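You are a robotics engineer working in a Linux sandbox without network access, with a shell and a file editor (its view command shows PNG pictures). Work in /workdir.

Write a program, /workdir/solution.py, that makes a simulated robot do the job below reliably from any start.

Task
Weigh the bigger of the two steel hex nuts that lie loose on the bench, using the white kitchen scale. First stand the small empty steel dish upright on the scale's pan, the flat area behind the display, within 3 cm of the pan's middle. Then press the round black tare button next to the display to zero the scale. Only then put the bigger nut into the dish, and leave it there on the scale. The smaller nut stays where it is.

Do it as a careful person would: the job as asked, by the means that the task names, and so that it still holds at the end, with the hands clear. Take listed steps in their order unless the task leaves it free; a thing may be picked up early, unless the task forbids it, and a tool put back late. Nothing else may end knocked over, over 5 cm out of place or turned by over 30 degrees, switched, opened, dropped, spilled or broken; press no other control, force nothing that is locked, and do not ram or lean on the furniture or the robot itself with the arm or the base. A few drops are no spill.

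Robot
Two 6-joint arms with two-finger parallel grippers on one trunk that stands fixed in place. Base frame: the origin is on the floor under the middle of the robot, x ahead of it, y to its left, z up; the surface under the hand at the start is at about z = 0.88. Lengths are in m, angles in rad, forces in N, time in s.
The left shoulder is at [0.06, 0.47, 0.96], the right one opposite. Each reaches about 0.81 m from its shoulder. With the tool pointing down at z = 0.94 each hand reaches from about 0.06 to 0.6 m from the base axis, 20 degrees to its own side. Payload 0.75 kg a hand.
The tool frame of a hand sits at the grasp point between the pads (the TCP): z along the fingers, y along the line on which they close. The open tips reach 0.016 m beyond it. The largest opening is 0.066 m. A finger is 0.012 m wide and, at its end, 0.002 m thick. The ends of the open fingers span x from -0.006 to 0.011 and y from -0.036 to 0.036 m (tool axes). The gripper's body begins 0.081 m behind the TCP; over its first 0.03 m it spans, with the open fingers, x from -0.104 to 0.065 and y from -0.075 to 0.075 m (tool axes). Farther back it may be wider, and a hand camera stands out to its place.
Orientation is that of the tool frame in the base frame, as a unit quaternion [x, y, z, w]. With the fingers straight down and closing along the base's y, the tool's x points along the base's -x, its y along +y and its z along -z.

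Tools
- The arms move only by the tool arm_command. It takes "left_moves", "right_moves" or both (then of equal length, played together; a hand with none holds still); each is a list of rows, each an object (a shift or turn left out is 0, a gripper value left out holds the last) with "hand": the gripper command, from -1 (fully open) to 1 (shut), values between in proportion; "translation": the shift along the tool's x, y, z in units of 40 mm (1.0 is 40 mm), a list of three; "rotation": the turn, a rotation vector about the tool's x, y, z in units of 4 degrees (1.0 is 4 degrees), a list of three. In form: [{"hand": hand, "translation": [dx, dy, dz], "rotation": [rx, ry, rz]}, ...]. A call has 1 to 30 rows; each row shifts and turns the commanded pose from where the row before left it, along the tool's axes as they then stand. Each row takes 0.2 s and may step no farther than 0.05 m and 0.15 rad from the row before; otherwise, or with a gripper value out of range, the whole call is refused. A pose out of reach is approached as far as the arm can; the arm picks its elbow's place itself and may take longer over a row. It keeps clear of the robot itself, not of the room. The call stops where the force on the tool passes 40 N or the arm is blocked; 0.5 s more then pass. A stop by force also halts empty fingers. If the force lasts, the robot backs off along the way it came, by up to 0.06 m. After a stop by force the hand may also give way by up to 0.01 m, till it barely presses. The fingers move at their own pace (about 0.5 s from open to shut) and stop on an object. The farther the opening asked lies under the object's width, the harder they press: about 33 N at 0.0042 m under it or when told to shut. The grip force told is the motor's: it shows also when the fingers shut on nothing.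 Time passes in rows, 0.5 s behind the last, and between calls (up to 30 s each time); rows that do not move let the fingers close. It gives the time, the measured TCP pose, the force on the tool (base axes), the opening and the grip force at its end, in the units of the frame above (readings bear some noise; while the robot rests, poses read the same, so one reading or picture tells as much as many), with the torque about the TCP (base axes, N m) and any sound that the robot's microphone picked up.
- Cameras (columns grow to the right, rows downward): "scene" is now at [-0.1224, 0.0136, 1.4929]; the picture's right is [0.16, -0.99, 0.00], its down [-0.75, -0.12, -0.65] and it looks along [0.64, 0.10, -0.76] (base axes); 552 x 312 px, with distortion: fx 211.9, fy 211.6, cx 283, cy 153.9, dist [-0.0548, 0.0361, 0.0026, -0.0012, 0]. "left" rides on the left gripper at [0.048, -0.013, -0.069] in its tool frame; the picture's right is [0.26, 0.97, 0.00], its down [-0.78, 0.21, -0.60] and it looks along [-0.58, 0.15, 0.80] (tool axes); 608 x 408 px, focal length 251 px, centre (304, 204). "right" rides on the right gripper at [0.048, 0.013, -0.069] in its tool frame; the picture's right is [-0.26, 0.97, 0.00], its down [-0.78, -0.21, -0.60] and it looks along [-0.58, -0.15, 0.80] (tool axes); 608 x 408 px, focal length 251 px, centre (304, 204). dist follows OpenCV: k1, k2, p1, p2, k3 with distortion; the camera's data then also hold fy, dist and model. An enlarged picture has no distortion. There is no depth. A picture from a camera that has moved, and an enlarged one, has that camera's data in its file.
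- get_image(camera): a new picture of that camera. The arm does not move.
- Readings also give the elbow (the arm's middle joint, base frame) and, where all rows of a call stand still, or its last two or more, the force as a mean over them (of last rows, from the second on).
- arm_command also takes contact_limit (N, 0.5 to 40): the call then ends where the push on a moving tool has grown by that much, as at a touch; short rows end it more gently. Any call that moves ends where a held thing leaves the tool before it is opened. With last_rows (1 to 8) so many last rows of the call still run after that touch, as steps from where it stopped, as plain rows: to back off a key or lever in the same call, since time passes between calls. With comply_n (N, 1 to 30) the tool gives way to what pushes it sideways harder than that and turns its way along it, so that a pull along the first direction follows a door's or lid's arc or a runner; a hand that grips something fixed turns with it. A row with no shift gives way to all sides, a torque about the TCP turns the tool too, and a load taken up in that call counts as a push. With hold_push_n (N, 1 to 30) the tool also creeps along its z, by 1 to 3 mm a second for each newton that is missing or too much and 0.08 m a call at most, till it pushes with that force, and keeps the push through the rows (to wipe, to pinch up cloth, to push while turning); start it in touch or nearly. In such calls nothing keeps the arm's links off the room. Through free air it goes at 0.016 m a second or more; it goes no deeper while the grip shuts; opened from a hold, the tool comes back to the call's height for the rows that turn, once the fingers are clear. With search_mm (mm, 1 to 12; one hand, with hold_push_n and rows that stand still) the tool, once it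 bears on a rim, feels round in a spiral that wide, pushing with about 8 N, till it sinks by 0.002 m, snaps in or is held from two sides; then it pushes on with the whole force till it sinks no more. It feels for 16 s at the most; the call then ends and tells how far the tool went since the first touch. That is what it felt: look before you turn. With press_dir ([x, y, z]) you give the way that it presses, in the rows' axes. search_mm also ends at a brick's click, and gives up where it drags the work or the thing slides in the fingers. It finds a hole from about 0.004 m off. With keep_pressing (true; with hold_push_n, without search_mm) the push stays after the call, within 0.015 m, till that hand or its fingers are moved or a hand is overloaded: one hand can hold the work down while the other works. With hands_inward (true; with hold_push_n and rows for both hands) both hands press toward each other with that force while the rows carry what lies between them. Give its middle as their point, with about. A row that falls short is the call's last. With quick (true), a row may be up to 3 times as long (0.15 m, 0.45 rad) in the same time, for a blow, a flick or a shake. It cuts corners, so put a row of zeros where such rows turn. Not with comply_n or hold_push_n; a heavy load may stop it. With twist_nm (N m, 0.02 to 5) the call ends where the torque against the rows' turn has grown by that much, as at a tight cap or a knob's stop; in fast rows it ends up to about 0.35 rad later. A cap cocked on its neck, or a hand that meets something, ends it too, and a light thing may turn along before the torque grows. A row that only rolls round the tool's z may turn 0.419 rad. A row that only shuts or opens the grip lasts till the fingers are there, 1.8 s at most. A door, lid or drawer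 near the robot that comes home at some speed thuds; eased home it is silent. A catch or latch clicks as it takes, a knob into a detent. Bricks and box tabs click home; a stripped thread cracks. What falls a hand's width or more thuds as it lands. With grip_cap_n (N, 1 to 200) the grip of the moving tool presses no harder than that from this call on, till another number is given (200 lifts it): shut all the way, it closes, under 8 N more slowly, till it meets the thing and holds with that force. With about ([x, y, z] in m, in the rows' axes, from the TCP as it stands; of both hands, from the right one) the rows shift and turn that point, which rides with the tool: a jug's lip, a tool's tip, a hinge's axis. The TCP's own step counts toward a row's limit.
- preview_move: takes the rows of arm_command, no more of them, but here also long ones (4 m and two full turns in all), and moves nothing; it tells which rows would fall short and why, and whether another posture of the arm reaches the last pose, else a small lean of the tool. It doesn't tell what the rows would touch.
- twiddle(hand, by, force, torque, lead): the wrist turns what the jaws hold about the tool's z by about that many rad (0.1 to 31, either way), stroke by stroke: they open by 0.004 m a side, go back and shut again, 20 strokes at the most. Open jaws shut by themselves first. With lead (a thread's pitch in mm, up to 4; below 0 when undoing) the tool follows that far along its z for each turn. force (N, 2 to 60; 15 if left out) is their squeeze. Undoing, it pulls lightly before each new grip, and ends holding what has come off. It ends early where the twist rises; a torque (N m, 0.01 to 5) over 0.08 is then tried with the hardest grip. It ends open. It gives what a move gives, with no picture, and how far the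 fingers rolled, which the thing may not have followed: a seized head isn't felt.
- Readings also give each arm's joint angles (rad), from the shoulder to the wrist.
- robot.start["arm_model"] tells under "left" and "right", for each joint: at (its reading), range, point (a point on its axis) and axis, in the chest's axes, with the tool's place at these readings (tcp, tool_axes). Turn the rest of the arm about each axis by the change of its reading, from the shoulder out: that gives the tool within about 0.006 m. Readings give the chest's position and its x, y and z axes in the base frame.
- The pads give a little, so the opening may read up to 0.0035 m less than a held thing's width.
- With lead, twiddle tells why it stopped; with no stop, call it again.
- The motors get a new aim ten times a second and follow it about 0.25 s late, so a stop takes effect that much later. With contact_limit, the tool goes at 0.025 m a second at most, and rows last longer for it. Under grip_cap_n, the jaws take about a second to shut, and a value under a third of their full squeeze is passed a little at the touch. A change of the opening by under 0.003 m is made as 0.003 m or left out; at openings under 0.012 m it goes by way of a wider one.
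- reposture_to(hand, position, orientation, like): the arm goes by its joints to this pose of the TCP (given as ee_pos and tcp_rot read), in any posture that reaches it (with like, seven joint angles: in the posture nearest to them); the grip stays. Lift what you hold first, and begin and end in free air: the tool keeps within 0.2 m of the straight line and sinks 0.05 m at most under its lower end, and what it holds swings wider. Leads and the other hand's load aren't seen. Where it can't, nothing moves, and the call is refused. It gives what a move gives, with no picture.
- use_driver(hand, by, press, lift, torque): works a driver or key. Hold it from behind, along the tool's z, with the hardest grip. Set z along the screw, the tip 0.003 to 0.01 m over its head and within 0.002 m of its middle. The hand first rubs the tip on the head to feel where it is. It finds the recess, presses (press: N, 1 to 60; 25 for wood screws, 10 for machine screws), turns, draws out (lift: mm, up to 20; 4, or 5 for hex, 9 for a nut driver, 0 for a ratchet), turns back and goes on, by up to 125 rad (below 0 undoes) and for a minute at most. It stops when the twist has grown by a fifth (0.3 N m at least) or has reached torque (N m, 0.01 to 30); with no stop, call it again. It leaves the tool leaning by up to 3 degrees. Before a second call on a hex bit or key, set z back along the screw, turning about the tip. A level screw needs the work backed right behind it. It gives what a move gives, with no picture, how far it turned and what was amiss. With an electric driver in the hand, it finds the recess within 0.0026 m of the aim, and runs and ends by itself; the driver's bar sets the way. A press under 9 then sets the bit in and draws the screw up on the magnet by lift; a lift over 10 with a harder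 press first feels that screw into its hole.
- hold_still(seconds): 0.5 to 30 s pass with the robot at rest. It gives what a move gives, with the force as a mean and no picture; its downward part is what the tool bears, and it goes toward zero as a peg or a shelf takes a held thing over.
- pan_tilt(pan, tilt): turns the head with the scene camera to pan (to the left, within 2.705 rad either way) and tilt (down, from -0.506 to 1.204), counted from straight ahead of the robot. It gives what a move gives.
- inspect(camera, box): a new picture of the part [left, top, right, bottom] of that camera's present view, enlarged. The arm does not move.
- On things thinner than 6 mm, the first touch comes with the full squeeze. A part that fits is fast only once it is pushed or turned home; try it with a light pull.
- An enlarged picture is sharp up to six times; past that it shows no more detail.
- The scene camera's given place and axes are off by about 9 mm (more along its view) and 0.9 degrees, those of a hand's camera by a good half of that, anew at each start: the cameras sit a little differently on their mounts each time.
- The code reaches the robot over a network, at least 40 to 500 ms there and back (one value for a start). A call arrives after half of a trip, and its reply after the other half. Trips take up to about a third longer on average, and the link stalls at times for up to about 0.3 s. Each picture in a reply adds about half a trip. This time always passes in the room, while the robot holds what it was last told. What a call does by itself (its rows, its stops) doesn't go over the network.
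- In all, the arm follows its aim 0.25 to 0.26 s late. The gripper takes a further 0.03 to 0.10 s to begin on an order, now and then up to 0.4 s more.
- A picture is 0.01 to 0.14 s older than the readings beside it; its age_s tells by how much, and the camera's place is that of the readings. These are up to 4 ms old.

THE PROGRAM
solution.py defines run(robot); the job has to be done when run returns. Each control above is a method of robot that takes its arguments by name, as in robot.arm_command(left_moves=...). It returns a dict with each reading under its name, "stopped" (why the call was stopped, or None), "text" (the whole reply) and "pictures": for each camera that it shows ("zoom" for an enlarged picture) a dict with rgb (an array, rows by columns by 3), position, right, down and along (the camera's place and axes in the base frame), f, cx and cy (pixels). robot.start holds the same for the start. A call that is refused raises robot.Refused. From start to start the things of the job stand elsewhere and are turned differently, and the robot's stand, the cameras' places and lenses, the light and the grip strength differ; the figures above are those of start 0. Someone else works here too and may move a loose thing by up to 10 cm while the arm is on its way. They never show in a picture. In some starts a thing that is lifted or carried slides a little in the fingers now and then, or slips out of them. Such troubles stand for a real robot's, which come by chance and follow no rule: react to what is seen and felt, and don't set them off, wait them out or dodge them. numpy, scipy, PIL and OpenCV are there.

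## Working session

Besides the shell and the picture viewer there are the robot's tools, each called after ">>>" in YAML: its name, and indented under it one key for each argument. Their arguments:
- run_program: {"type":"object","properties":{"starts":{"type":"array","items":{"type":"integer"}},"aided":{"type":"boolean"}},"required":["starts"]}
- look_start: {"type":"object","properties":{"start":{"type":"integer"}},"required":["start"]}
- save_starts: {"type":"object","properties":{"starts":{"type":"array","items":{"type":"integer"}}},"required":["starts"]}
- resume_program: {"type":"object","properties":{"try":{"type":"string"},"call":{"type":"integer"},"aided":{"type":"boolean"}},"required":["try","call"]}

Start 0 reads:
time_s: 0.0
left_ee_pos: [0.2696, 0.1089, 1.1011]
left_tcp_rot: [0.001, 1.0, 0.006, -0.003]
left_force: [0.1, 0.3, 0.3]
left_torque: [0.05, 0.08, 0.02]
left_width: 0.066
left_grasp_force: 0.0
left_joint angles: [1.045, 0.232, 0.0, 1.129, 0.0, 1.794, 1.044]
left_elbow: [0.1241, 0.36, 1.238]
right_ee_pos: [0.3004, -0.1881, 1.1024]
right_tcp_rot: [0.0, 1.0, -0.004, -0.004]
right_force: [-0.6, 0.8, -0.6]
right_torque: [-0.02, -0.03, 0.0]
right_width: 0.066
right_grasp_force: 0.0
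right_joint angles: [0.864, 0.056, 0.0, 1.363, 0.0, 1.735, 0.864]
right_elbow: [0.1091, -0.4121, 1.2559]
chest position: [-0.0, 0.0001, 0.9599]
chest axes: [[1.0, -0.0002, 0.0], [0.0002, 1.0, 0.0], [0.0, 0.0, 1.0]]
head pan, tilt: [0.161, 0.866]
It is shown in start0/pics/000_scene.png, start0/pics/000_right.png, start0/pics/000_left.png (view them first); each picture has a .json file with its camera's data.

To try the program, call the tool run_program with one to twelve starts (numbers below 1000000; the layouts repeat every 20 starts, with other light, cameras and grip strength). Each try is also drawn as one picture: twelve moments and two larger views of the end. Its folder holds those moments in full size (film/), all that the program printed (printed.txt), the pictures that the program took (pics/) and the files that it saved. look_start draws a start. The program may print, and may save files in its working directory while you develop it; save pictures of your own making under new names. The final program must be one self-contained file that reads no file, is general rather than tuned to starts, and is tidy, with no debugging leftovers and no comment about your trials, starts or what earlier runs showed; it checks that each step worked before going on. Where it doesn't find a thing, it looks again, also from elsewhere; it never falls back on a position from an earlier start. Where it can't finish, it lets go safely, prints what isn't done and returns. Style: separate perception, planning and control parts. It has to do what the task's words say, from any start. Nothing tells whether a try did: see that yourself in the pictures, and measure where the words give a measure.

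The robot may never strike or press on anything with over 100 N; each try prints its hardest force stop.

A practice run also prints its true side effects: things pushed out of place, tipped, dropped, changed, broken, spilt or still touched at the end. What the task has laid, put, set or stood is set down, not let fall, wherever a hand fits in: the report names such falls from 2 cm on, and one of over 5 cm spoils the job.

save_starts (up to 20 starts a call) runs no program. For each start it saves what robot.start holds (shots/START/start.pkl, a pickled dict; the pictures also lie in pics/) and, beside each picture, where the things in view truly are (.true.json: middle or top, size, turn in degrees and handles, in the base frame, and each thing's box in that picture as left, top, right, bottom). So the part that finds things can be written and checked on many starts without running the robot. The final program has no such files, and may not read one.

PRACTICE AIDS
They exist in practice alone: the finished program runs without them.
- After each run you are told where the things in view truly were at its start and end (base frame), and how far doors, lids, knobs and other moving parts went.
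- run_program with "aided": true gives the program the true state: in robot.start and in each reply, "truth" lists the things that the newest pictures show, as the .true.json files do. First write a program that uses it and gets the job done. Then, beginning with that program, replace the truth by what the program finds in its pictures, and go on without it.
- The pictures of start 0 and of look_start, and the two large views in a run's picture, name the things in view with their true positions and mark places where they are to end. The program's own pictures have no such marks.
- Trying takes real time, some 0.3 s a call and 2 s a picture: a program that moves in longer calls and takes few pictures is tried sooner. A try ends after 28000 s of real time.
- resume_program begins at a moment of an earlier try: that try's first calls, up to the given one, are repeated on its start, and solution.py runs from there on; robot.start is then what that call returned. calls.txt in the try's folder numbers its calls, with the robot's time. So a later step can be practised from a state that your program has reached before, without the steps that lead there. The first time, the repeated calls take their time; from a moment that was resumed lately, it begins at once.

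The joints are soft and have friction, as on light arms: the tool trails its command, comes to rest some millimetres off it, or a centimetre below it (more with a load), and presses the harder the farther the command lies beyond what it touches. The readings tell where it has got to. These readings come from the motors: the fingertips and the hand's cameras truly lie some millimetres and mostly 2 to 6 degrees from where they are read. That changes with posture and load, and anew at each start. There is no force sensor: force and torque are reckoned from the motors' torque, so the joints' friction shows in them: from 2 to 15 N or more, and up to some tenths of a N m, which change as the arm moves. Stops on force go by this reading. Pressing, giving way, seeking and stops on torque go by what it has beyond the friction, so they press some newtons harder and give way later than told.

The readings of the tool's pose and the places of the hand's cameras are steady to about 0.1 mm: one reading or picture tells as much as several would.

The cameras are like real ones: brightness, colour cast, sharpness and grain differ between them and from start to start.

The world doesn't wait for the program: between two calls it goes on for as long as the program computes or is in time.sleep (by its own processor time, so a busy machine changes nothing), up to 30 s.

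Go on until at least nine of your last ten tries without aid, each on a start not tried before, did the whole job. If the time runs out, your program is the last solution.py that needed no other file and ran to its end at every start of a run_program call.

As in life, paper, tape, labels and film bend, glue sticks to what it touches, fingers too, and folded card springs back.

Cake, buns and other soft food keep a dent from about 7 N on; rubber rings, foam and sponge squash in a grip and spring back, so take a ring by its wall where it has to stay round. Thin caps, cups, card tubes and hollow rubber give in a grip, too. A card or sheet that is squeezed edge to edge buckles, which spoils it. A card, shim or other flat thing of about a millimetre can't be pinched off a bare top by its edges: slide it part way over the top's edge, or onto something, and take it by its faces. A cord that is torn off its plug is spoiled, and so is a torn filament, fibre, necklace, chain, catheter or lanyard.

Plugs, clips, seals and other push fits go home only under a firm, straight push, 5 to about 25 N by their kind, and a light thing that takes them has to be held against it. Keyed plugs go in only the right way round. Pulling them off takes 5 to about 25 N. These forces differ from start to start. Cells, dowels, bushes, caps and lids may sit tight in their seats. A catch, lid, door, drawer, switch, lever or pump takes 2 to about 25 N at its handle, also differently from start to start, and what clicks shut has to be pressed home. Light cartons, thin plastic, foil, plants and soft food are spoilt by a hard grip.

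```bash
cd /workdir; ls -laR . | head -50; for f in start0/pics/*.json; do echo $f; cat $f; echo; done; nproc; free -g; python3 -V; pip list 2>/dev/null
```

```text
.:
total 16
drwxr-xr-x  4 agent agent 4096 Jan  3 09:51 .
drwxr-xr-x 22 root  root  4096 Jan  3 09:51 ..
drwxr-xr-x  2 agent agent 4096 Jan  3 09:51 pics
drwxr-xr-x  3 agent agent 4096 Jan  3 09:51 start0

./pics:
total 8
drwxr-xr-x 2 agent agent 4096 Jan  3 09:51 .
drwxr-xr-x 4 agent agent 4096 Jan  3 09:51 ..

./start0:
total 12
drwxr-xr-x 3 agent agent 4096 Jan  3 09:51 .
drwxr-xr-x 4 agent agent 4096 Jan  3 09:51 ..
drwxr-xr-x 2 agent agent 4096 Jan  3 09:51 pics

./start0/pics:
total 1032
drwxr-xr-x 2 agent agent   4096 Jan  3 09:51 .
drwxr-xr-x 3 agent agent   4096 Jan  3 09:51 ..
-rw-r--r-- 1 agent agent    195 Jan  1  1970 000_left.json
-rw-r--r-- 1 agent agent 381595 Jan  1  1970 000_left.png
-rw-r--r-- 1 agent agent    199 Jan  1  1970 000_right.json
-rw-r--r-- 1 agent agent 373368 Jan  1  1970 000_right.png
-rw-r--r-- 1 agent agent    277 Jan  1  1970 000_scene.json
-rw-r--r-- 1 agent agent 273851 Jan  1  1970 000_scene.png
start0/pics/000_left.json
{"position": [0.2236, 0.0967, 1.1706], "right": [-0.255, 0.9669, 0.0135], "down": [0.78, 0.1975, 0.5938], "along": [0.5714, 0.1619, -0.8046], "f": 251.0, "cx": 304.0, "cy": 204.0, "age_s": 0.019}
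start0/pics/000_right.json
{"position": [0.253, -0.1752, 1.1707], "right": [0.2563, 0.9666, -0.0099], "down": [0.7801, -0.2008, 0.5925], "along": [0.5707, -0.1596, -0.8055], "f": 251.0, "cx": 304.0, "cy": 204.0, "age_s": 0.04}
start0/pics/000_scene.json
{"position": [-0.1224, 0.0136, 1.4929], "right": [0.1592, -0.9872, 0.0], "down": [-0.7513, -0.1212, -0.6487], "along": [0.6404, 0.1033, -0.761], "f": 211.9, "cx": 283.0, "cy": 153.9, "fy": 211.6, "dist": [-0.0548, 0.0361, 0.0026, -0.0012, 0], "model": "radial", "age_s": 0.016}
2
               total        used        free      shared  buff/cache   available
Mem:               3           0           3           0           0           3
Swap:              0           0           0
Python 3.13.15
```

View /workdir/start0/pics/000_scene.png

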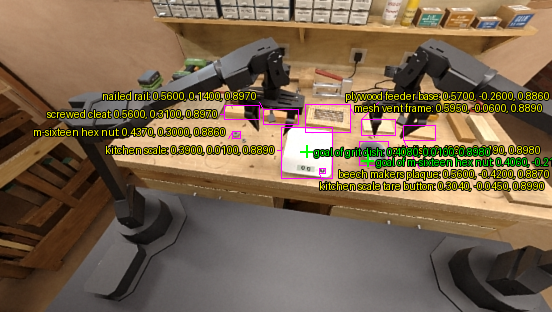

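View /workdir/start0/pics/000_right.png

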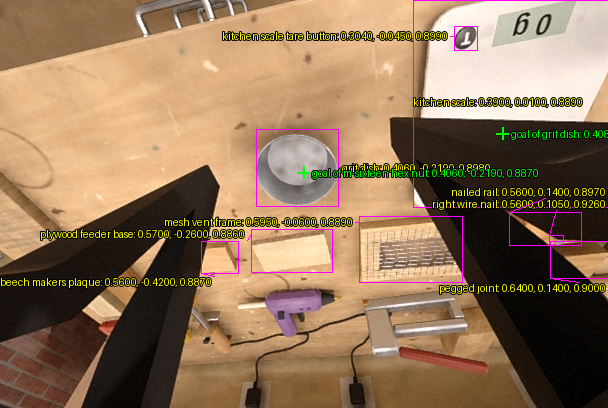

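View /workdir/start0/pics/000_left.png

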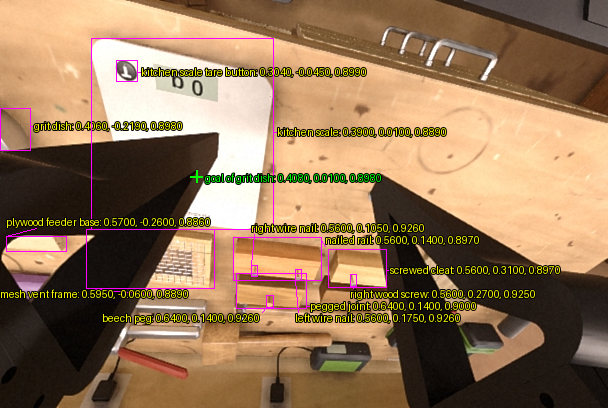

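>>> save_starts:
  starts: [0,1,2,3,4,5,6,7,8,9,10,11,12,13,14,15,16,17,18,19]

```text
shots/0: start.pkl, pics/000_scene.true.json, pics/000_right.true.json, pics/000_left.true.json
shots/1: start.pkl, pics/000_scene.true.json, pics/000_right.true.json, pics/000_left.true.json
shots/2: start.pkl, pics/000_scene.true.json, pics/000_right.true.json, pics/000_left.true.json
shots/3: start.pkl, pics/000_scene.true.json, pics/000_right.true.json, pics/000_left.true.json
shots/4: start.pkl, pics/000_scene.true.json, pics/000_right.true.json, pics/000_left.true.json
shots/5: start.pkl, pics/000_scene.true.json, pics/000_right.true.json, pics/000_left.true.json
shots/6: start.pkl, pics/000_scene.true.json, pics/000_right.true.json, pics/000_left.true.json
shots/7: start.pkl, pics/000_scene.true.json, pics/000_right.true.json, pics/000_left.true.json
shots/8: start.pkl, pics/000_scene.true.json, pics/000_right.true.json, pics/000_left.true.json
shots/9: start.pkl, pics/000_scene.true.json, pics/000_right.true.json, pics/000_left.true.json
shots/10: start.pkl, pics/000_scene.true.json, pics/000_right.true.json, pics/000_left.true.json
shots/11: start.pkl, pics/000_scene.true.json, pics/000_right.true.json, pics/000_left.true.json
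shots/12: start.pkl, pics/000_scene.true.json, pics/000_right.true.json, pics/000_left.true.json
shots/13: start.pkl, pics/000_scene.true.json, pics/000_right.true.json, pics/000_left.true.json
shots/14: start.pkl, pics/000_scene.true.json, pics/000_right.true.json, pics/000_left.true.json
shots/15: start.pkl, pics/000_scene.true.json, pics/000_right.true.json, pics/000_left.true.json
shots/16: start.pkl, pics/000_scene.true.json, pics/000_right.true.json, pics/000_left.true.json
shots/17: start.pkl, pics/000_scene.true.json, pics/000_right.true.json, pics/000_left.true.json
shots/18: start.pkl, pics/000_scene.true.json, pics/000_right.true.json, pics/000_left.true.json
shots/19: start.pkl, pics/000_scene.true.json, pics/000_right.true.json, pics/000_left.true.json
```

```bash
cd /workdir; ls shots/0 shots/0/pics; cat shots/0/pics/000_scene.true.json; echo; python3 -c "
import pickle,pprint,numpy as np
d=pickle.load(open('shots/0/start.pkl','rb'))
for k,v in d.items():
    if k=='pictures':
        for c,p in v.items(): print(c,{a:(b.shape if a=='rgb' else b) for a,b in p.items()})
    else: print(k,':',v)
import cv2,scipy,PIL
print(cv2.__version__,scipy.__version__,np.__version__,PIL.__version__)
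"; python3 -c "import torch" ; python3 -c "import sklearn"; python3 -c "import matplotlib"; python3 -c "import numba"; which gcc g++ cc
```

```text
shots/0:
pics
start.pkl

shots/0/pics:
000_left.json
000_left.png
000_left.true.json
000_right.json
000_right.png
000_right.true.json
000_scene.json
000_scene.png
000_scene.true.json
{"time_s": 0.0, "things": [{"name": "grit dish", "centre": [0.406, -0.219, 0.898], "size": [0.096, 0.096, 0.036], "yaw": 94.0, "tilt": 0, "foot_top_z": [0.88, 0.916], "box": [359, 141, 388, 165]}, {"name": "kitchen scale pan", "top": [0.408, 0.01, 0.898], "size": [0.146, 0.14], "yaw": -90.0}, {"name": "kitchen scale tare button", "centre": [0.304, -0.045, 0.899], "handles": [[0.304, -0.045, 0.901]], "moves": "slides", "axis": [0.0, 0.0, -1.0], "now": -0.0, "shut_open": [0.0, 0.002], "box": [319, 168, 325, 173]}, {"name": "m-sixteen hex nut", "centre": [0.437, 0.3, 0.886], "size": [0.03, 0.03, 0.013], "yaw": -4.0, "tilt": 0, "foot_top_z": [0.88, 0.893], "box": [232, 131, 240, 138]}, {"name": "kitchen scale", "centre": [0.39, 0.01, 0.889], "size": [0.17, 0.22, 0.018], "yaw": -90.0, "tilt": 0, "foot_top_z": [0.88, 0.898], "box": [281, 127, 332, 178]}, {"name": "right wire nail", "centre": [0.56, 0.105, 0.926], "moves": "slides", "axis": [0.0, 0.0, -1.0], "now": 0.0, "shut_open": [0.0, 0.016]}, {"name": "left wire nail", "centre": [0.56, 0.175, 0.926], "moves": "slides", "axis": [0.0, 0.0, -1.0], "now": 0.0, "shut_open": [0.0, 0.016]}, {"name": "plywood feeder base", "centre": [0.57, -0.26, 0.886], "size": [0.12, 0.07, 0.013], "yaw": -87.0, "tilt": 0, "foot_top_z": [0.88, 0.893], "box": [361, 119, 395, 135]}, {"name": "nailed rail", "centre": [0.56, 0.14, 0.897], "size": [0.14, 0.05, 0.035], "yaw": -90.0, "tilt": 0, "foot_top_z": [0.88, 0.915], "box":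 [263, 109, 298, 124]}, {"name": "right wood screw", "centre": [0.56, 0.27, 0.925], "moves": "slides", "axis": [0.0, 0.0, -1.0], "now": -0.0, "shut_open": [0.0, 0.018]}, {"name": "mesh vent frame", "centre": [0.595, -0.06, 0.889], "size": [0.18, 0.13, 0.018], "yaw": -92.0, "tilt": 0, "foot_top_z": [0.88, 0.898], "box": [305, 104, 350, 132]}, {"name": "screwed cleat", "centre": [0.56, 0.31, 0.897], "size": [0.14, 0.05, 0.035], "yaw": -90.0, "tilt": 0, "foot_top_z": [0.88, 0.915], "box": [224, 105, 259, 119]}, {"name": "beech peg", "centre": [0.64, 0.14, 0.926], "moves": "slides", "axis": [0.0, 0.0, -1.0], "now": 0.0, "shut_open": [0.0, 0.014]}, {"name": "beech makers plaque", "centre": [0.56, -0.42, 0.887], "size": [0.11, 0.06, 0.015], "yaw": -93.0, "tilt": 0, "foot_top_z": [0.88, 0.895], "box": [403, 125, 435, 140]}, {"name": "pegged joint", "centre": [0.64, 0.14, 0.9], "size": [0.12, 0.06, 0.04], "yaw": -90.0, "tilt": 0, "foot_top_z": [0.88, 0.92]}]}
stopped : None
text : time_s: 0.0
left_ee_pos: [0.2696, 0.1089, 1.1011]
left_tcp_rot: [0.001, 1.0, 0.006, -0.003]
left_force: [0.1, 0.3, 0.3]
left_torque: [0.05, 0.08, 0.02]
left_width: 0.066
left_grasp_force: 0.0
left_joint angles: [1.045, 0.232, 0.0, 1.129, 0.0, 1.794, 1.044]
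left_elbow: [0.1241, 0.36, 1.238]
right_ee_pos: [0.3004, -0.1881, 1.1024]
right_tcp_rot: [0.0, 1.0, -0.004, -0.004]
right_force: [-0.6, 0.8, -0.6]
right_torque: [-0.02, -0.03, 0.0]
right_width: 0.066
right_grasp_force: 0.0
right_joint angles: [0.864, 0.056, 0.0, 1.363, 0.0, 1.735, 0.864]
right_elbow: [0.1091, -0.4121, 1.2559]
chest position: [-0.0, 0.0001, 0.9599]
chest axes: [[1.0, -0.0002, 0.0], [0.0002, 1.0, 0.0], [0.0, 0.0, 1.0]]
head pan, tilt: [0.161, 0.866]
time_s : 0.0
left_ee_pos : [0.2696, 0.1089, 1.1011]
left_tcp_rot : [0.001, 1.0, 0.006, -0.003]
left_force : [0.1, 0.3, 0.3]
left_torque : [0.05, 0.08, 0.02]
left_width : 0.066
left_grasp_force : 0.0
left_joint angles : [1.045, 0.232, 0.0, 1.129, 0.0, 1.794, 1.044]
left_elbow : [0.1241, 0.36, 1.238]
right_ee_pos : [0.3004, -0.1881, 1.1024]
right_tcp_rot : [0.0, 1.0, -0.004, -0.004]
right_force : [-0.6, 0.8, -0.6]
right_torque : [-0.02, -0.03, 0.0]
right_width : 0.066
right_grasp_force : 0.0
right_joint angles : [0.864, 0.056, 0.0, 1.363, 0.0, 1.735, 0.864]
right_elbow : [0.1091, -0.4121, 1.2559]
chest position : [-0.0, 0.0001, 0.9599]
chest axes : [[1.0, -0.0002, 0.0], [0.0002, 1.0, 0.0], [0.0, 0.0, 1.0]]
head pan, tilt : [0.161, 0.866]
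scene {'position': array([-0.1224,  0.0136,  1.4929]), 'right': array([ 0.1592, -0.9872,  0.    ]), 'down': array([-0.7513, -0.1212, -0.6487]), 'along': array([ 0.6404,  0.1033, -0.761 ]), 'f': 211.9, 'cx': 283.0, 'cy': 153.9, 'fy': 211.6, 'dist': array([-0.0548,  0.0361,  0.0026, -0.0012,  0.    ]), 'model': 'radial', 'age_s': 0.016, 'rgb': (312, 552, 3)}
right {'position': array([ 0.253 , -0.1752,  1.1707]), 'right': array([ 0.2563,  0.9666, -0.0099]), 'down': array([ 0.7801, -0.2008,  0.5925]), 'along': array([ 0.5707, -0.1596, -0.8055]), 'f': 251.0, 'cx': 304.0, 'cy': 204.0, 'age_s': 0.04, 'rgb': (408, 608, 3)}
left {'position': array([0.2236, 0.0967, 1.1706]), 'right': array([-0.255 ,  0.9669,  0.0135]), 'down': array([0.78  , 0.1975, 0.5938]), 'along': array([ 0.5714,  0.1619, -0.8046]), 'f': 251.0, 'cx': 304.0, 'cy': 204.0, 'age_s': 0.019, 'rgb': (408, 608, 3)}
arm_model : {'left': {'at': [1.04528, 0.23143, 0.0, 1.12905, 0.00035, 1.79455, 1.04371], 'range': [[-3.05433, 3.05433], [-1.81514, 1.22173], [0.0, 0.0], [0.03491, 3.10669], [-3.05433, 3.05433], [-1.8326, 2.19911], [-3.05433, 3.05433]], 'point': [[0.06, 0.47, -0.048], [0.06, 0.47, 0.0], [0.06, 0.47, 0.0], [0.1236, 0.3603, 0.2783], [0.2217, 0.1911, 0.3201], [0.2708, 0.1065, 0.341], [0.2701, 0.1077, 0.2362]], 'axis': [[0.0, 0.0, -1.0], [0.865, 0.5017, 0.0], [0.0, 0.0, 0.0], [0.865, 0.5017, 0.0], [-0.4907, 0.846, -0.2088], [0.8651, 0.5016, -0.0004], [0.007, -0.0114, 0.9999]], 'slides': [False, False, False, False, False, False, False], 'tcp': [0.2695, 0.1088, 0.1412], 'tool_axes': [[-1.0, 0.0008, 0.0062], [0.0009, 0.9999, 0.0114], [-0.0062, 0.0114, -0.9999]]}, 'right': {'at': [0.86464, 0.0555, 0.0, 1.3624, 0.00017, 1.73538, 0.86394], 'range': [[-3.05433, 3.05433], [-1.81514, 1.22173], [0.0, 0.0], [0.03491, 3.10669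], [-3.05433, 3.05433], [-1.8326, 2.19911], [-3.05433, 3.05433]], 'point': [[0.06, -0.47, -0.0481], [0.06, -0.47, 0.0], [0.06, -0.47, 0.0], [0.1094, -0.4121, 0.2962], [0.2377, -0.2617, 0.3267], [0.3018, -0.1865, 0.3419], [0.301, -0.1874, 0.2372]], 'axis': [[0.0, 0.0, 1.0], [-0.7608, 0.649, 0.0], [0.0, 0.0, 0.0], [-0.7608, 0.649, 0.0], [0.6414, 0.752, 0.1522], [-0.7609, 0.6489, 0.0002], [-0.0079, -0.0089, -0.9999]], 'slides': [False, False, False, False, False, False, False], 'tcp': [0.3003, -0.1883, 0.1422], 'tool_axes': [[-1.0, 0.0001, 0.0071], [0.0001, 1.0, -0.0089], [-0.0071, -0.0089, -0.9999]]}}
4.12.0 1.16.1 2.3.5 12.3.0Traceback (most recent call last):
  File "<string>", line 1, in <module>
    import torch
ModuleNotFoundError: No module named 'torch'
Traceback (most recent call last):
  File "<string>", line 1, in <module>
    import sklearn
ModuleNotFoundError: No module named 'sklearn'
Traceback (most recent call last):
  File "<string>", line 1, in <module>
    import matplotlib
ModuleNotFoundError: No module named 'matplotlib'
Traceback (most recent call last):
  File "<string>", line 1, in <module>
    import numba
ModuleNotFoundError: No module named 'numba'
which: no gcc in (/usr/local/sbin:/usr/local/bin:/usr/sbin:/usr/bin:/sbin:/bin)
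which: no g++ in (/usr/local/sbin:/usr/local/bin:/usr/sbin:/usr/bin:/sbin:/bin)
which: no cc in (/usr/local/sbin:/usr/local/bin:/usr/sbin:/usr/bin:/sbin:/bin)
```

```bash
cd /workdir; mkdir -p dev; cat > dev/lay.py <<'E'
import json,pickle,numpy as np,cv2
for s in range(20):
    T={}
    for c in ['scene','left','right']:
        for t in json.load(open(f'shots/{s}/pics/000_{c}.true.json'))['things']:
            T.setdefault(t['name'],t)
    d=pickle.load(open(f'shots/{s}/start.pkl','rb'))
    print('==',s,d['left_ee_pos'],d['right_ee_pos'],d['head pan, tilt'],d['chest position'],d['pictures']['scene']['position'],d['pictures']['scene']['f'],d['pictures']['left']['f'],d['pictures']['scene']['rgb'].shape)
    for n,t in T.items():
        if any(k in n for k in ['nut','dish','scale']):
            print('   ',n,t.get('centre',t.get('top')),t.get('size'),t.get('yaw'),t.get('foot_top_z'))
    print('    others:',[ (n,t['centre'][:2]) for n,t in T.items() if 'size' in t and not any(k in n for k in ['nut','dish','scale'])])
ims=[]
for s in range(20):
    d=pickle.load(open(f'shots/{s}/start.pkl','rb'))
    ims.append(d['pictures']['scene']['rgb'][:,:,::-1])
for k in range(2):
    rows=[np.hstack(ims[k*10+i*2:k*10+i*2+2]) for i in range(5)]
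    cv2.imwrite(f'dev/scenes{k}.png',np.vstack(rows))
E
python3 dev/lay.py
```

```text
== 0 [0.2696, 0.1089, 1.1011] [0.3004, -0.1881, 1.1024] [0.161, 0.866] [-0.0, 0.0001, 0.9599] [-0.1224  0.0136  1.4929] 211.9 251.0 (312, 552, 3)
    grit dish [0.406, -0.219, 0.898] [0.096, 0.096, 0.036] 94.0 [0.88, 0.916]
    kitchen scale pan [0.408, 0.01, 0.898] [0.146, 0.14] -90.0 None
    kitchen scale tare button [0.304, -0.045, 0.899] None None None
    m-sixteen hex nut [0.437, 0.3, 0.886] [0.03, 0.03, 0.013] -4.0 [0.88, 0.893]
    kitchen scale [0.39, 0.01, 0.889] [0.17, 0.22, 0.018] -90.0 [0.88, 0.898]
    others: [('plywood feeder base', [0.57, -0.26]), ('nailed rail', [0.56, 0.14]), ('mesh vent frame', [0.595, -0.06]), ('screwed cleat', [0.56, 0.31]), ('beech makers plaque', [0.56, -0.42]), ('pegged joint', [0.64, 0.14])]
== 1 [0.281, 0.0715, 1.1004] [0.2951, -0.1965, 1.1021] [-0.361, 0.908] [0.0001, 0.0, 0.96] [-0.1282 -0.0298  1.4879] 235.1 251.0 (312, 552, 3)
    grit dish [0.342, -0.248, 0.898] [0.096, 0.096, 0.036] -60.0 [0.88, 0.916]
    kitchen scale pan [0.358, 0.06, 0.898] [0.146, 0.14] -90.0 None
    kitchen scale tare button [0.254, 0.005, 0.899] None None None
    m-sixteen hex nut [0.348, 0.209, 0.886] [0.03, 0.03, 0.013] 33.0 [0.88, 0.893]
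    kitchen scale [0.34, 0.06, 0.889] [0.17, 0.22, 0.018] -90.0 [0.88, 0.898]
    m-ten hex nut [0.36, 0.31, 0.884] [0.019, 0.019, 0.008] -90.0 [0.88, 0.888]
    others: [('plywood feeder base', [0.52, -0.21]), ('nailed rail', [0.51, 0.19]), ('mesh vent frame', [0.545, -0.01]), ('beech makers plaque', [0.51, -0.37]), ('pegged joint', [0.59, 0.19]), ('screwed cleat', [0.51, 0.36])]
== 2 [0.2822, 0.0692, 1.1005] [0.2587, -0.132, 1.1021] [-0.408, 0.955] [-0.0, -0.0, 0.96] [-0.1337 -0.0316  1.4856] 210.9 251.0 (312, 552, 3)
    grit dish [0.311, -0.253, 0.898] [0.096, 0.096, 0.036] -113.0 [0.88, 0.916]
    kitchen scale pan [0.358, 0.06, 0.898] [0.146, 0.14] -90.0 None
    kitchen scale tare button [0.254, 0.005, 0.899] None None None
    m-sixteen hex nut [0.251, 0.201, 0.886] [0.03, 0.03, 0.013] -7.0 [0.88, 0.893]
    kitchen scale [0.34, 0.06, 0.889] [0.17, 0.22, 0.018] -90.0 [0.88, 0.898]
    m-ten hex nut [0.36, 0.31, 0.884] [0.019, 0.019, 0.008] -90.0 [0.88, 0.888]
    others: [('nailed rail', [0.51, 0.19]), ('plywood feeder base', [0.52, -0.21]), ('mesh vent frame', [0.545, -0.01]), ('pegged joint', [0.59, 0.19]), ('beech makers plaque', [0.51, -0.37]), ('screwed cleat', [0.51, 0.36])]
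== 3 [0.2725, 0.1012, 1.1015] [0.2657, -0.1166, 1.1011] [-0.166, 0.737] [-0.0, 0.0001, 0.96] [-0.1154 -0.0152  1.5045] 232.6 251.0 (312, 552, 3)
    grit dish [0.365, -0.18, 0.898] [0.096, 0.096, 0.036] 73.0 [0.88, 0.916]
    kitchen scale pan [0.358, 0.06, 0.898] [0.146, 0.14] -90.0 None
    kitchen scale tare button [0.254, 0.005, 0.899] None None None
    m-sixteen hex nut [0.377, 0.182, 0.886] [0.03, 0.03, 0.013] -129.0 [0.88, 0.893]
    kitchen scale [0.34, 0.06, 0.889] [0.17, 0.22, 0.018] -90.0 [0.88, 0.898]
    m-ten hex nut [0.36, 0.31, 0.884] [0.019, 0.019, 0.008] -90.0 [0.88, 0.888]
    others: [('nailed rail', [0.51, 0.19]), ('plywood feeder base', [0.52, -0.21]), ('mesh vent frame', [0.545, -0.01]), ('pegged joint', [0.59, 0.19]), ('screwed cleat', [0.51, 0.36]), ('beech makers plaque', [0.51, -0.37])]
== 4 [0.3088, 0.1734, 1.1294] [0.2804, -0.0746, 1.1213] [-0.054, 1.037] [0.0, 0.0, 0.9599] [-0.1332 -0.004   1.4793] 234.5 251.0 (312, 552, 3)
    grit dish [0.422, -0.095, 0.898] [0.096, 0.096, 0.036] 168.0 [0.88, 0.916]
    kitchen scale pan [0.408, 0.11, 0.898] [0.146, 0.14] -90.0 None
    kitchen scale tare button [0.304, 0.055, 0.899] None None None
    m-sixteen hex nut [0.367, 0.34, 0.886] [0.03, 0.03, 0.013] -62.0 [0.88, 0.893]
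    kitchen scale [0.39, 0.11, 0.889] [0.17, 0.22, 0.018] -90.0 [0.88, 0.898]
    m-ten hex nut [0.41, 0.36, 0.884] [0.019, 0.019, 0.008] -90.0 [0.88, 0.888]
    others: [('nailed rail', [0.56, 0.24]), ('plywood feeder base', [0.57, -0.16]), ('mesh vent frame', [0.595, 0.04]), ('pegged joint', [0.64, 0.24]), ('screwed cleat', [0.56, 0.41]), ('beech makers plaque', [0.56, -0.32])]
== 5 [0.2751, 0.0927, 1.1296] [0.2622, -0.1256, 1.1012] [-0.159, 0.939] [-0.0, -0.0001, 0.96] [-0.1271 -0.0128  1.4868] 198.0 251.0 (312, 552, 3)
    grit dish [0.469, -0.171, 0.898] [0.096, 0.096, 0.036] -82.0 [0.88, 0.916]
    kitchen scale pan [0.458, 0.01, 0.898] [0.146, 0.14] -90.0 None
    kitchen scale tare button [0.354, -0.045, 0.899] None None None
    m-sixteen hex nut [0.347, 0.179, 0.886] [0.03, 0.03, 0.013] 176.0 [0.88, 0.893]
    kitchen scale [0.44, 0.01, 0.889] [0.17, 0.22, 0.018] -90.0 [0.88, 0.898]
    m-ten hex nut [0.46, 0.26, 0.884] [0.019, 0.019, 0.008] -90.0 [0.88, 0.888]
    others: [('nailed rail', [0.61, 0.14]), ('plywood feeder base', [0.62, -0.26]), ('mesh vent frame', [0.645, -0.06])]
== 6 [0.2731, 0.098, 1.1008] [0.279, -0.0796, 1.1004] [0.372, 0.915] [-0.0001, -0.0001, 0.9599] [-0.1301  0.03    1.4888] 198.0 251.0 (312, 552, 3)
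    grit dish [0.299, -0.137, 0.898] [0.096, 0.096, 0.036] 58.0 [0.88, 0.916]
    kitchen scale pan [0.408, 0.06, 0.898] [0.146, 0.14] -90.0 None
    kitchen scale tare button [0.304, 0.005, 0.899] None None None
    m-sixteen hex nut [0.271, 0.251, 0.886] [0.03, 0.03, 0.013] -160.0 [0.88, 0.893]
    kitchen scale [0.39, 0.06, 0.889] [0.17, 0.22, 0.018] -90.0 [0.88, 0.898]
    others: [('nailed rail', [0.56, 0.19]), ('plywood feeder base', [0.57, -0.21]), ('mesh vent frame', [0.595, -0.01]), ('pegged joint', [0.64, 0.19]), ('screwed cleat', [0.56, 0.36])]
== 7 [0.2816, 0.0714, 1.1004] [0.2921, -0.2009, 1.1514] [-0.349, 0.815] [-0.0, 0.0, 0.96] [-0.1236 -0.0303  1.4973] 215.6 251.0 (312, 552, 3)
    grit dish [0.327, -0.235, 0.898] [0.096, 0.096, 0.036] -136.0 [0.88, 0.916]
    kitchen scale pan [0.408, 0.06, 0.898] [0.146, 0.14] -90.0 None
    kitchen scale tare button [0.304, 0.005, 0.899] None None None
    m-sixteen hex nut [0.352, 0.213, 0.886] [0.03, 0.03, 0.013] 176.0 [0.88, 0.893]
    kitchen scale [0.39, 0.06, 0.889] [0.17, 0.22, 0.018] -90.0 [0.88, 0.898]
    m-ten hex nut [0.41, 0.31, 0.884] [0.019, 0.019, 0.008] -90.0 [0.88, 0.888]
    others: [('nailed rail', [0.56, 0.19]), ('plywood feeder base', [0.57, -0.21]), ('mesh vent frame', [0.595, -0.01]), ('beech makers plaque', [0.56, -0.37]), ('pegged joint', [0.64, 0.19])]
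== 8 [0.2789, 0.0811, 1.1002] [0.3096, -0.171, 1.1017] [-0.113, 0.923] [0.0001, 0.0001, 0.9599] [-0.1237 -0.0096  1.4854] 220.6 251.0 (312, 552, 3)
    grit dish [0.393, -0.181, 0.898] [0.096, 0.096, 0.036] -104.0 [0.88, 0.916]
    kitchen scale pan [0.358, 0.01, 0.898] [0.146, 0.14] -90.0 None
    kitchen scale tare button [0.254, -0.045, 0.899] None None None
    m-sixteen hex nut [0.234, 0.192, 0.886] [0.03, 0.03, 0.013] -135.0 [0.88, 0.893]
    kitchen scale [0.34, 0.01, 0.889] [0.17, 0.22, 0.018] -90.0 [0.88, 0.898]
    m-ten hex nut [0.36, 0.26, 0.884] [0.019, 0.019, 0.008] -90.0 [0.88, 0.888]
    others: [('plywood feeder base', [0.52, -0.26]), ('nailed rail', [0.51, 0.14]), ('mesh vent frame', [0.545, -0.06]), ('pegged joint', [0.59, 0.14]), ('beech makers plaque', [0.51, -0.42]), ('screwed cleat', [0.51, 0.31])]
== 9 [0.3141, 0.1643, 1.1016] [0.2702, -0.1065, 1.1007] [0.072, 0.719] [-0.0, 0.0001, 0.9599] [-0.1135  0.0067  1.5062] 256.7 251.0 (312, 552, 3)
    grit dish [0.376, -0.147, 0.898] [0.096, 0.096, 0.036] 150.0 [0.88, 0.916]
    kitchen scale pan [0.408, 0.06, 0.898] [0.146, 0.14] -90.0 None
    kitchen scale tare button [0.304, 0.005, 0.899] None None None
    m-sixteen hex nut [0.341, 0.205, 0.886] [0.03, 0.03, 0.013] 119.0 [0.88, 0.893]
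    kitchen scale [0.39, 0.06, 0.889] [0.17, 0.22, 0.018] -90.0 [0.88, 0.898]
    m-ten hex nut [0.41, 0.31, 0.884] [0.019, 0.019, 0.008] -90.0 [0.88, 0.888]
    others: [('nailed rail', [0.56, 0.19]), ('screwed cleat', [0.56, 0.36]), ('pegged joint', [0.64, 0.19]), ('plywood feeder base', [0.57, -0.21]), ('mesh vent frame', [0.595, -0.01])]
== 10 [0.2756, 0.0915, 1.1286] [0.2663, -0.1149, 1.1014] [-0.093, 0.764] [-0.0001, 0.0002, 0.9599] [-0.1159 -0.0085  1.5019] 205.2 251.0 (312, 552, 3)
    grit dish [0.33, -0.192, 0.898] [0.096, 0.096, 0.036] -113.0 [0.88, 0.916]
    kitchen scale pan [0.358, 0.06, 0.898] [0.146, 0.14] -90.0 None
    kitchen scale tare button [0.254, 0.005, 0.899] None None None
    m-sixteen hex nut [0.401, 0.336, 0.886] [0.03, 0.03, 0.013] 101.0 [0.88, 0.893]
    kitchen scale [0.34, 0.06, 0.889] [0.17, 0.22, 0.018] -90.0 [0.88, 0.898]
    m-ten hex nut [0.36, 0.31, 0.884] [0.019, 0.019, 0.008] -90.0 [0.88, 0.888]
    others: [('plywood feeder base', [0.52, -0.21]), ('nailed rail', [0.51, 0.19]), ('mesh vent frame', [0.545, -0.01]), ('pegged joint', [0.59, 0.19]), ('beech makers plaque', [0.51, -0.37]), ('screwed cleat', [0.51, 0.36])]
== 11 [0.2863, 0.0485, 1.1006] [0.3446, -0.2789, 1.1021] [-0.237, 1.061] [0.0, -0.0002, 0.96] [-0.1348 -0.0176  1.4732] 210.8 251.0 (312, 552, 3)
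    grit dish [0.369, -0.358, 0.898] [0.096, 0.096, 0.036] -119.0 [0.88, 0.916]
    kitchen scale pan [0.408, -0.04, 0.898] [0.146, 0.14] -90.0 None
    kitchen scale tare button [0.304, -0.095, 0.899] None None None
    m-sixteen hex nut [0.346, 0.232, 0.886] [0.03, 0.03, 0.013] -48.0 [0.88, 0.893]
    kitchen scale [0.39, -0.04, 0.889] [0.17, 0.22, 0.018] -90.0 [0.88, 0.898]
    m-ten hex nut [0.41, 0.21, 0.884] [0.019, 0.019, 0.008] -90.0 [0.88, 0.888]
    others: [('plywood feeder base', [0.57, -0.31]), ('nailed rail', [0.56, 0.09]), ('beech makers plaque', [0.56, -0.47]), ('mesh vent frame', [0.595, -0.11]), ('screwed cleat', [0.56, 0.26]), ('pegged joint', [0.64, 0.09])]
== 12 [0.3054, 0.1806, 1.1358] [0.2838, -0.0603, 1.1007] [-0.29, 0.929] [-0.0, -0.0, 0.9601] [-0.1288 -0.0233  1.4877] 230.2 251.0 (312, 552, 3)
    grit dish [0.361, -0.101, 0.898] [0.096, 0.096, 0.036] 9.0 [0.88, 0.916]
    kitchen scale pan [0.408, 0.11, 0.898] [0.146, 0.14] -90.0 None
    kitchen scale tare button [0.304, 0.055, 0.899] None None None
    m-sixteen hex nut [0.278, 0.225, 0.886] [0.03, 0.03, 0.013] 83.0 [0.88, 0.893]
    kitchen scale [0.39, 0.11, 0.889] [0.17, 0.22, 0.018] -90.0 [0.88, 0.898]
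    m-ten hex nut [0.41, 0.36, 0.884] [0.019, 0.019, 0.008] -90.0 [0.88, 0.888]
    others: [('nailed rail', [0.56, 0.24]), ('plywood feeder base', [0.57, -0.16]), ('mesh vent frame', [0.595, 0.04]), ('pegged joint', [0.64, 0.24]), ('screwed cleat', [0.56, 0.41]), ('beech makers plaque', [0.56, -0.32])]
== 13 [0.2778, 0.0853, 1.1013] [0.2717, -0.1017, 1.1013] [0.075, 1.025] [0.0, 0.0002, 0.9602] [-0.1324  0.0056  1.4802] 222.7 251.0 (312, 552, 3)
    grit dish [0.388, -0.229, 0.898] [0.096, 0.096, 0.036] -26.0 [0.88, 0.916]
    kitchen scale pan [0.358, 0.06, 0.898] [0.146, 0.14] -90.0 None
    kitchen scale tare button [0.254, 0.005, 0.899] None None None
    m-sixteen hex nut [0.313, 0.368, 0.886] [0.03, 0.03, 0.013] -125.0 [0.88, 0.893]
    kitchen scale [0.34, 0.06, 0.889] [0.17, 0.22, 0.018] -90.0 [0.88, 0.898]
    m-ten hex nut [0.36, 0.31, 0.884] [0.019, 0.019, 0.008] -90.0 [0.88, 0.888]
    others: [('nailed rail', [0.51, 0.19]), ('plywood feeder base', [0.52, -0.21]), ('mesh vent frame', [0.545, -0.01]), ('pegged joint', [0.59, 0.19]), ('screwed cleat', [0.51, 0.36]), ('beech makers plaque', [0.51, -0.37])]
== 14 [0.2578, 0.1337, 1.134] [0.2606, -0.1277, 1.1012] [0.023, 0.703] [0.0001, 0.0001, 0.9599] [-0.1125  0.0021  1.5076] 234.9 251.0 (312, 552, 3)
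    grit dish [0.326, -0.17, 0.898] [0.096, 0.096, 0.036] 115.0 [0.88, 0.916]
    kitchen scale pan [0.408, 0.06, 0.898] [0.146, 0.14] -90.0 None
    kitchen scale tare button [0.304, 0.005, 0.899] None None None
    m-sixteen hex nut [0.29, 0.325, 0.886] [0.03, 0.03, 0.013] -133.0 [0.88, 0.893]
    kitchen scale [0.39, 0.06, 0.889] [0.17, 0.22, 0.018] -90.0 [0.88, 0.898]
    m-ten hex nut [0.41, 0.31, 0.884] [0.019, 0.019, 0.008] -90.0 [0.88, 0.888]
    others: [('nailed rail', [0.56, 0.19]), ('plywood feeder base', [0.57, -0.21]), ('mesh vent frame', [0.595, -0.01]), ('screwed cleat', [0.56, 0.36]), ('beech makers plaque', [0.56, -0.37]), ('pegged joint', [0.64, 0.19])]
== 15 [0.2824, 0.069, 1.1009] [0.2988, -0.1908, 1.1015] [-0.339, 0.956] [-0.0001, -0.0002, 0.96] [-0.1318 -0.0265  1.4854] 218.7 251.0 (312, 552, 3)
    grit dish [0.427, -0.225, 0.898] [0.096, 0.096, 0.036] 146.0 [0.88, 0.916]
    kitchen scale pan [0.458, 0.01, 0.898] [0.146, 0.14] -90.0 None
    kitchen scale tare button [0.354, -0.045, 0.899] None None None
    m-sixteen hex nut [0.498, 0.254, 0.886] [0.03, 0.03, 0.013] 178.0 [0.88, 0.893]
    kitchen scale [0.44, 0.01, 0.889] [0.17, 0.22, 0.018] -90.0 [0.88, 0.898]
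    m-ten hex nut [0.46, 0.26, 0.884] [0.019, 0.019, 0.008] -90.0 [0.88, 0.888]
    others: [('nailed rail', [0.61, 0.14]), ('plywood feeder base', [0.62, -0.26]), ('mesh vent frame', [0.645, -0.06]), ('beech makers plaque', [0.61, -0.42]), ('screwed cleat', [0.61, 0.31])]
== 16 [0.3084, 0.1752, 1.1374] [0.2645, -0.1183, 1.1314] [0.098, 0.962] [-0.0, 0.0003, 0.9601] [-0.128   0.0077  1.485 ] 238.9 251.0 (312, 552, 3)
    grit dish [0.358, -0.19, 0.898] [0.096, 0.096, 0.036] -60.0 [0.88, 0.916]
    kitchen scale pan [0.408, 0.11, 0.898] [0.146, 0.14] -90.0 None
    kitchen scale tare button [0.304, 0.055, 0.899] None None None
    m-sixteen hex nut [0.29, 0.327, 0.886] [0.03, 0.03, 0.013] -79.0 [0.88, 0.893]
    kitchen scale [0.39, 0.11, 0.889] [0.17, 0.22, 0.018] -90.0 [0.88, 0.898]
    m-ten hex nut [0.41, 0.36, 0.884] [0.019, 0.019, 0.008] -90.0 [0.88, 0.888]
    others: [('nailed rail', [0.56, 0.24]), ('plywood feeder base', [0.57, -0.16]), ('mesh vent frame', [0.595, 0.04]), ('pegged joint', [0.64, 0.24]), ('screwed cleat', [0.56, 0.41]), ('beech makers plaque', [0.56, -0.32])]
== 17 [0.3172, 0.1587, 1.1016] [0.2806, -0.0741, 1.1006] [0.091, 1.063] [-0.0002, 0.0001, 0.96] [-0.1354  0.0065  1.4774] 227.9 251.0 (312, 552, 3)
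    grit dish [0.301, -0.168, 0.898] [0.096, 0.096, 0.036] -177.0 [0.88, 0.916]
    kitchen scale pan [0.408, 0.11, 0.898] [0.146, 0.14] -90.0 None
    kitchen scale tare button [0.304, 0.055, 0.899] None None None
    m-sixteen hex nut [0.464, 0.395, 0.886] [0.03, 0.03, 0.013] 108.0 [0.88, 0.893]
    kitchen scale [0.39, 0.11, 0.889] [0.17, 0.22, 0.018] -90.0 [0.88, 0.898]
    m-ten hex nut [0.41, 0.36, 0.884] [0.019, 0.019, 0.008] -90.0 [0.88, 0.888]
    others: [('nailed rail', [0.56, 0.24]), ('mesh vent frame', [0.595, 0.04]), ('plywood feeder base', [0.57, -0.16]), ('pegged joint', [0.64, 0.24]), ('screwed cleat', [0.56, 0.41]), ('beech makers plaque', [0.56, -0.32])]
== 18 [0.2581, 0.1339, 1.1234] [0.2628, -0.1244, 1.1007] [-0.251, 0.995] [-0.0, 0.0, 0.96] [-0.1325 -0.0192  1.4823] 197.0 251.0 (312, 552, 3)
    grit dish [0.314, -0.214, 0.898] [0.096, 0.096, 0.036] 59.0 [0.88, 0.916]
    kitchen scale pan [0.408, 0.06, 0.898] [0.146, 0.14] -90.0 None
    kitchen scale tare button [0.304, 0.005, 0.899] None None None
    m-sixteen hex nut [0.326, 0.335, 0.886] [0.03, 0.03, 0.013] 142.0 [0.88, 0.893]
    kitchen scale [0.39, 0.06, 0.889] [0.17, 0.22, 0.018] -90.0 [0.88, 0.898]
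    m-ten hex nut [0.41, 0.31, 0.884] [0.019, 0.019, 0.008] -90.0 [0.88, 0.888]
    others: [('nailed rail', [0.56, 0.19]), ('plywood feeder base', [0.57, -0.21]), ('mesh vent frame', [0.595, -0.01]), ('beech makers plaque', [0.56, -0.37]), ('screwed cleat', [0.56, 0.36]), ('pegged joint', [0.64, 0.19])]
== 19 [0.2741, 0.0973, 1.1012] [0.2655, -0.1168, 1.1292] [0.12, 0.923] [0.0001, -0.0, 0.96] [-0.1257  0.0099  1.4881] 246.3 251.0 (312, 552, 3)
    grit dish [0.447, -0.217, 0.898] [0.096, 0.096, 0.036] 120.0 [0.88, 0.916]
    kitchen scale pan [0.408, 0.06, 0.898] [0.146, 0.14] -90.0 None
    kitchen scale tare button [0.304, 0.005, 0.899] None None None
    m-sixteen hex nut [0.307, 0.238, 0.886] [0.03, 0.03, 0.013] -31.0 [0.88, 0.893]
    kitchen scale [0.39, 0.06, 0.889] [0.17, 0.22, 0.018] -90.0 [0.88, 0.898]
    m-ten hex nut [0.41, 0.31, 0.884] [0.019, 0.019, 0.008] -90.0 [0.88, 0.888]
    others: [('nailed rail', [0.56, 0.19]), ('mesh vent frame', [0.595, -0.01]), ('plywood feeder base', [0.57, -0.21]), ('pegged joint', [0.64, 0.19]), ('screwed cleat', [0.56, 0.36])]
```

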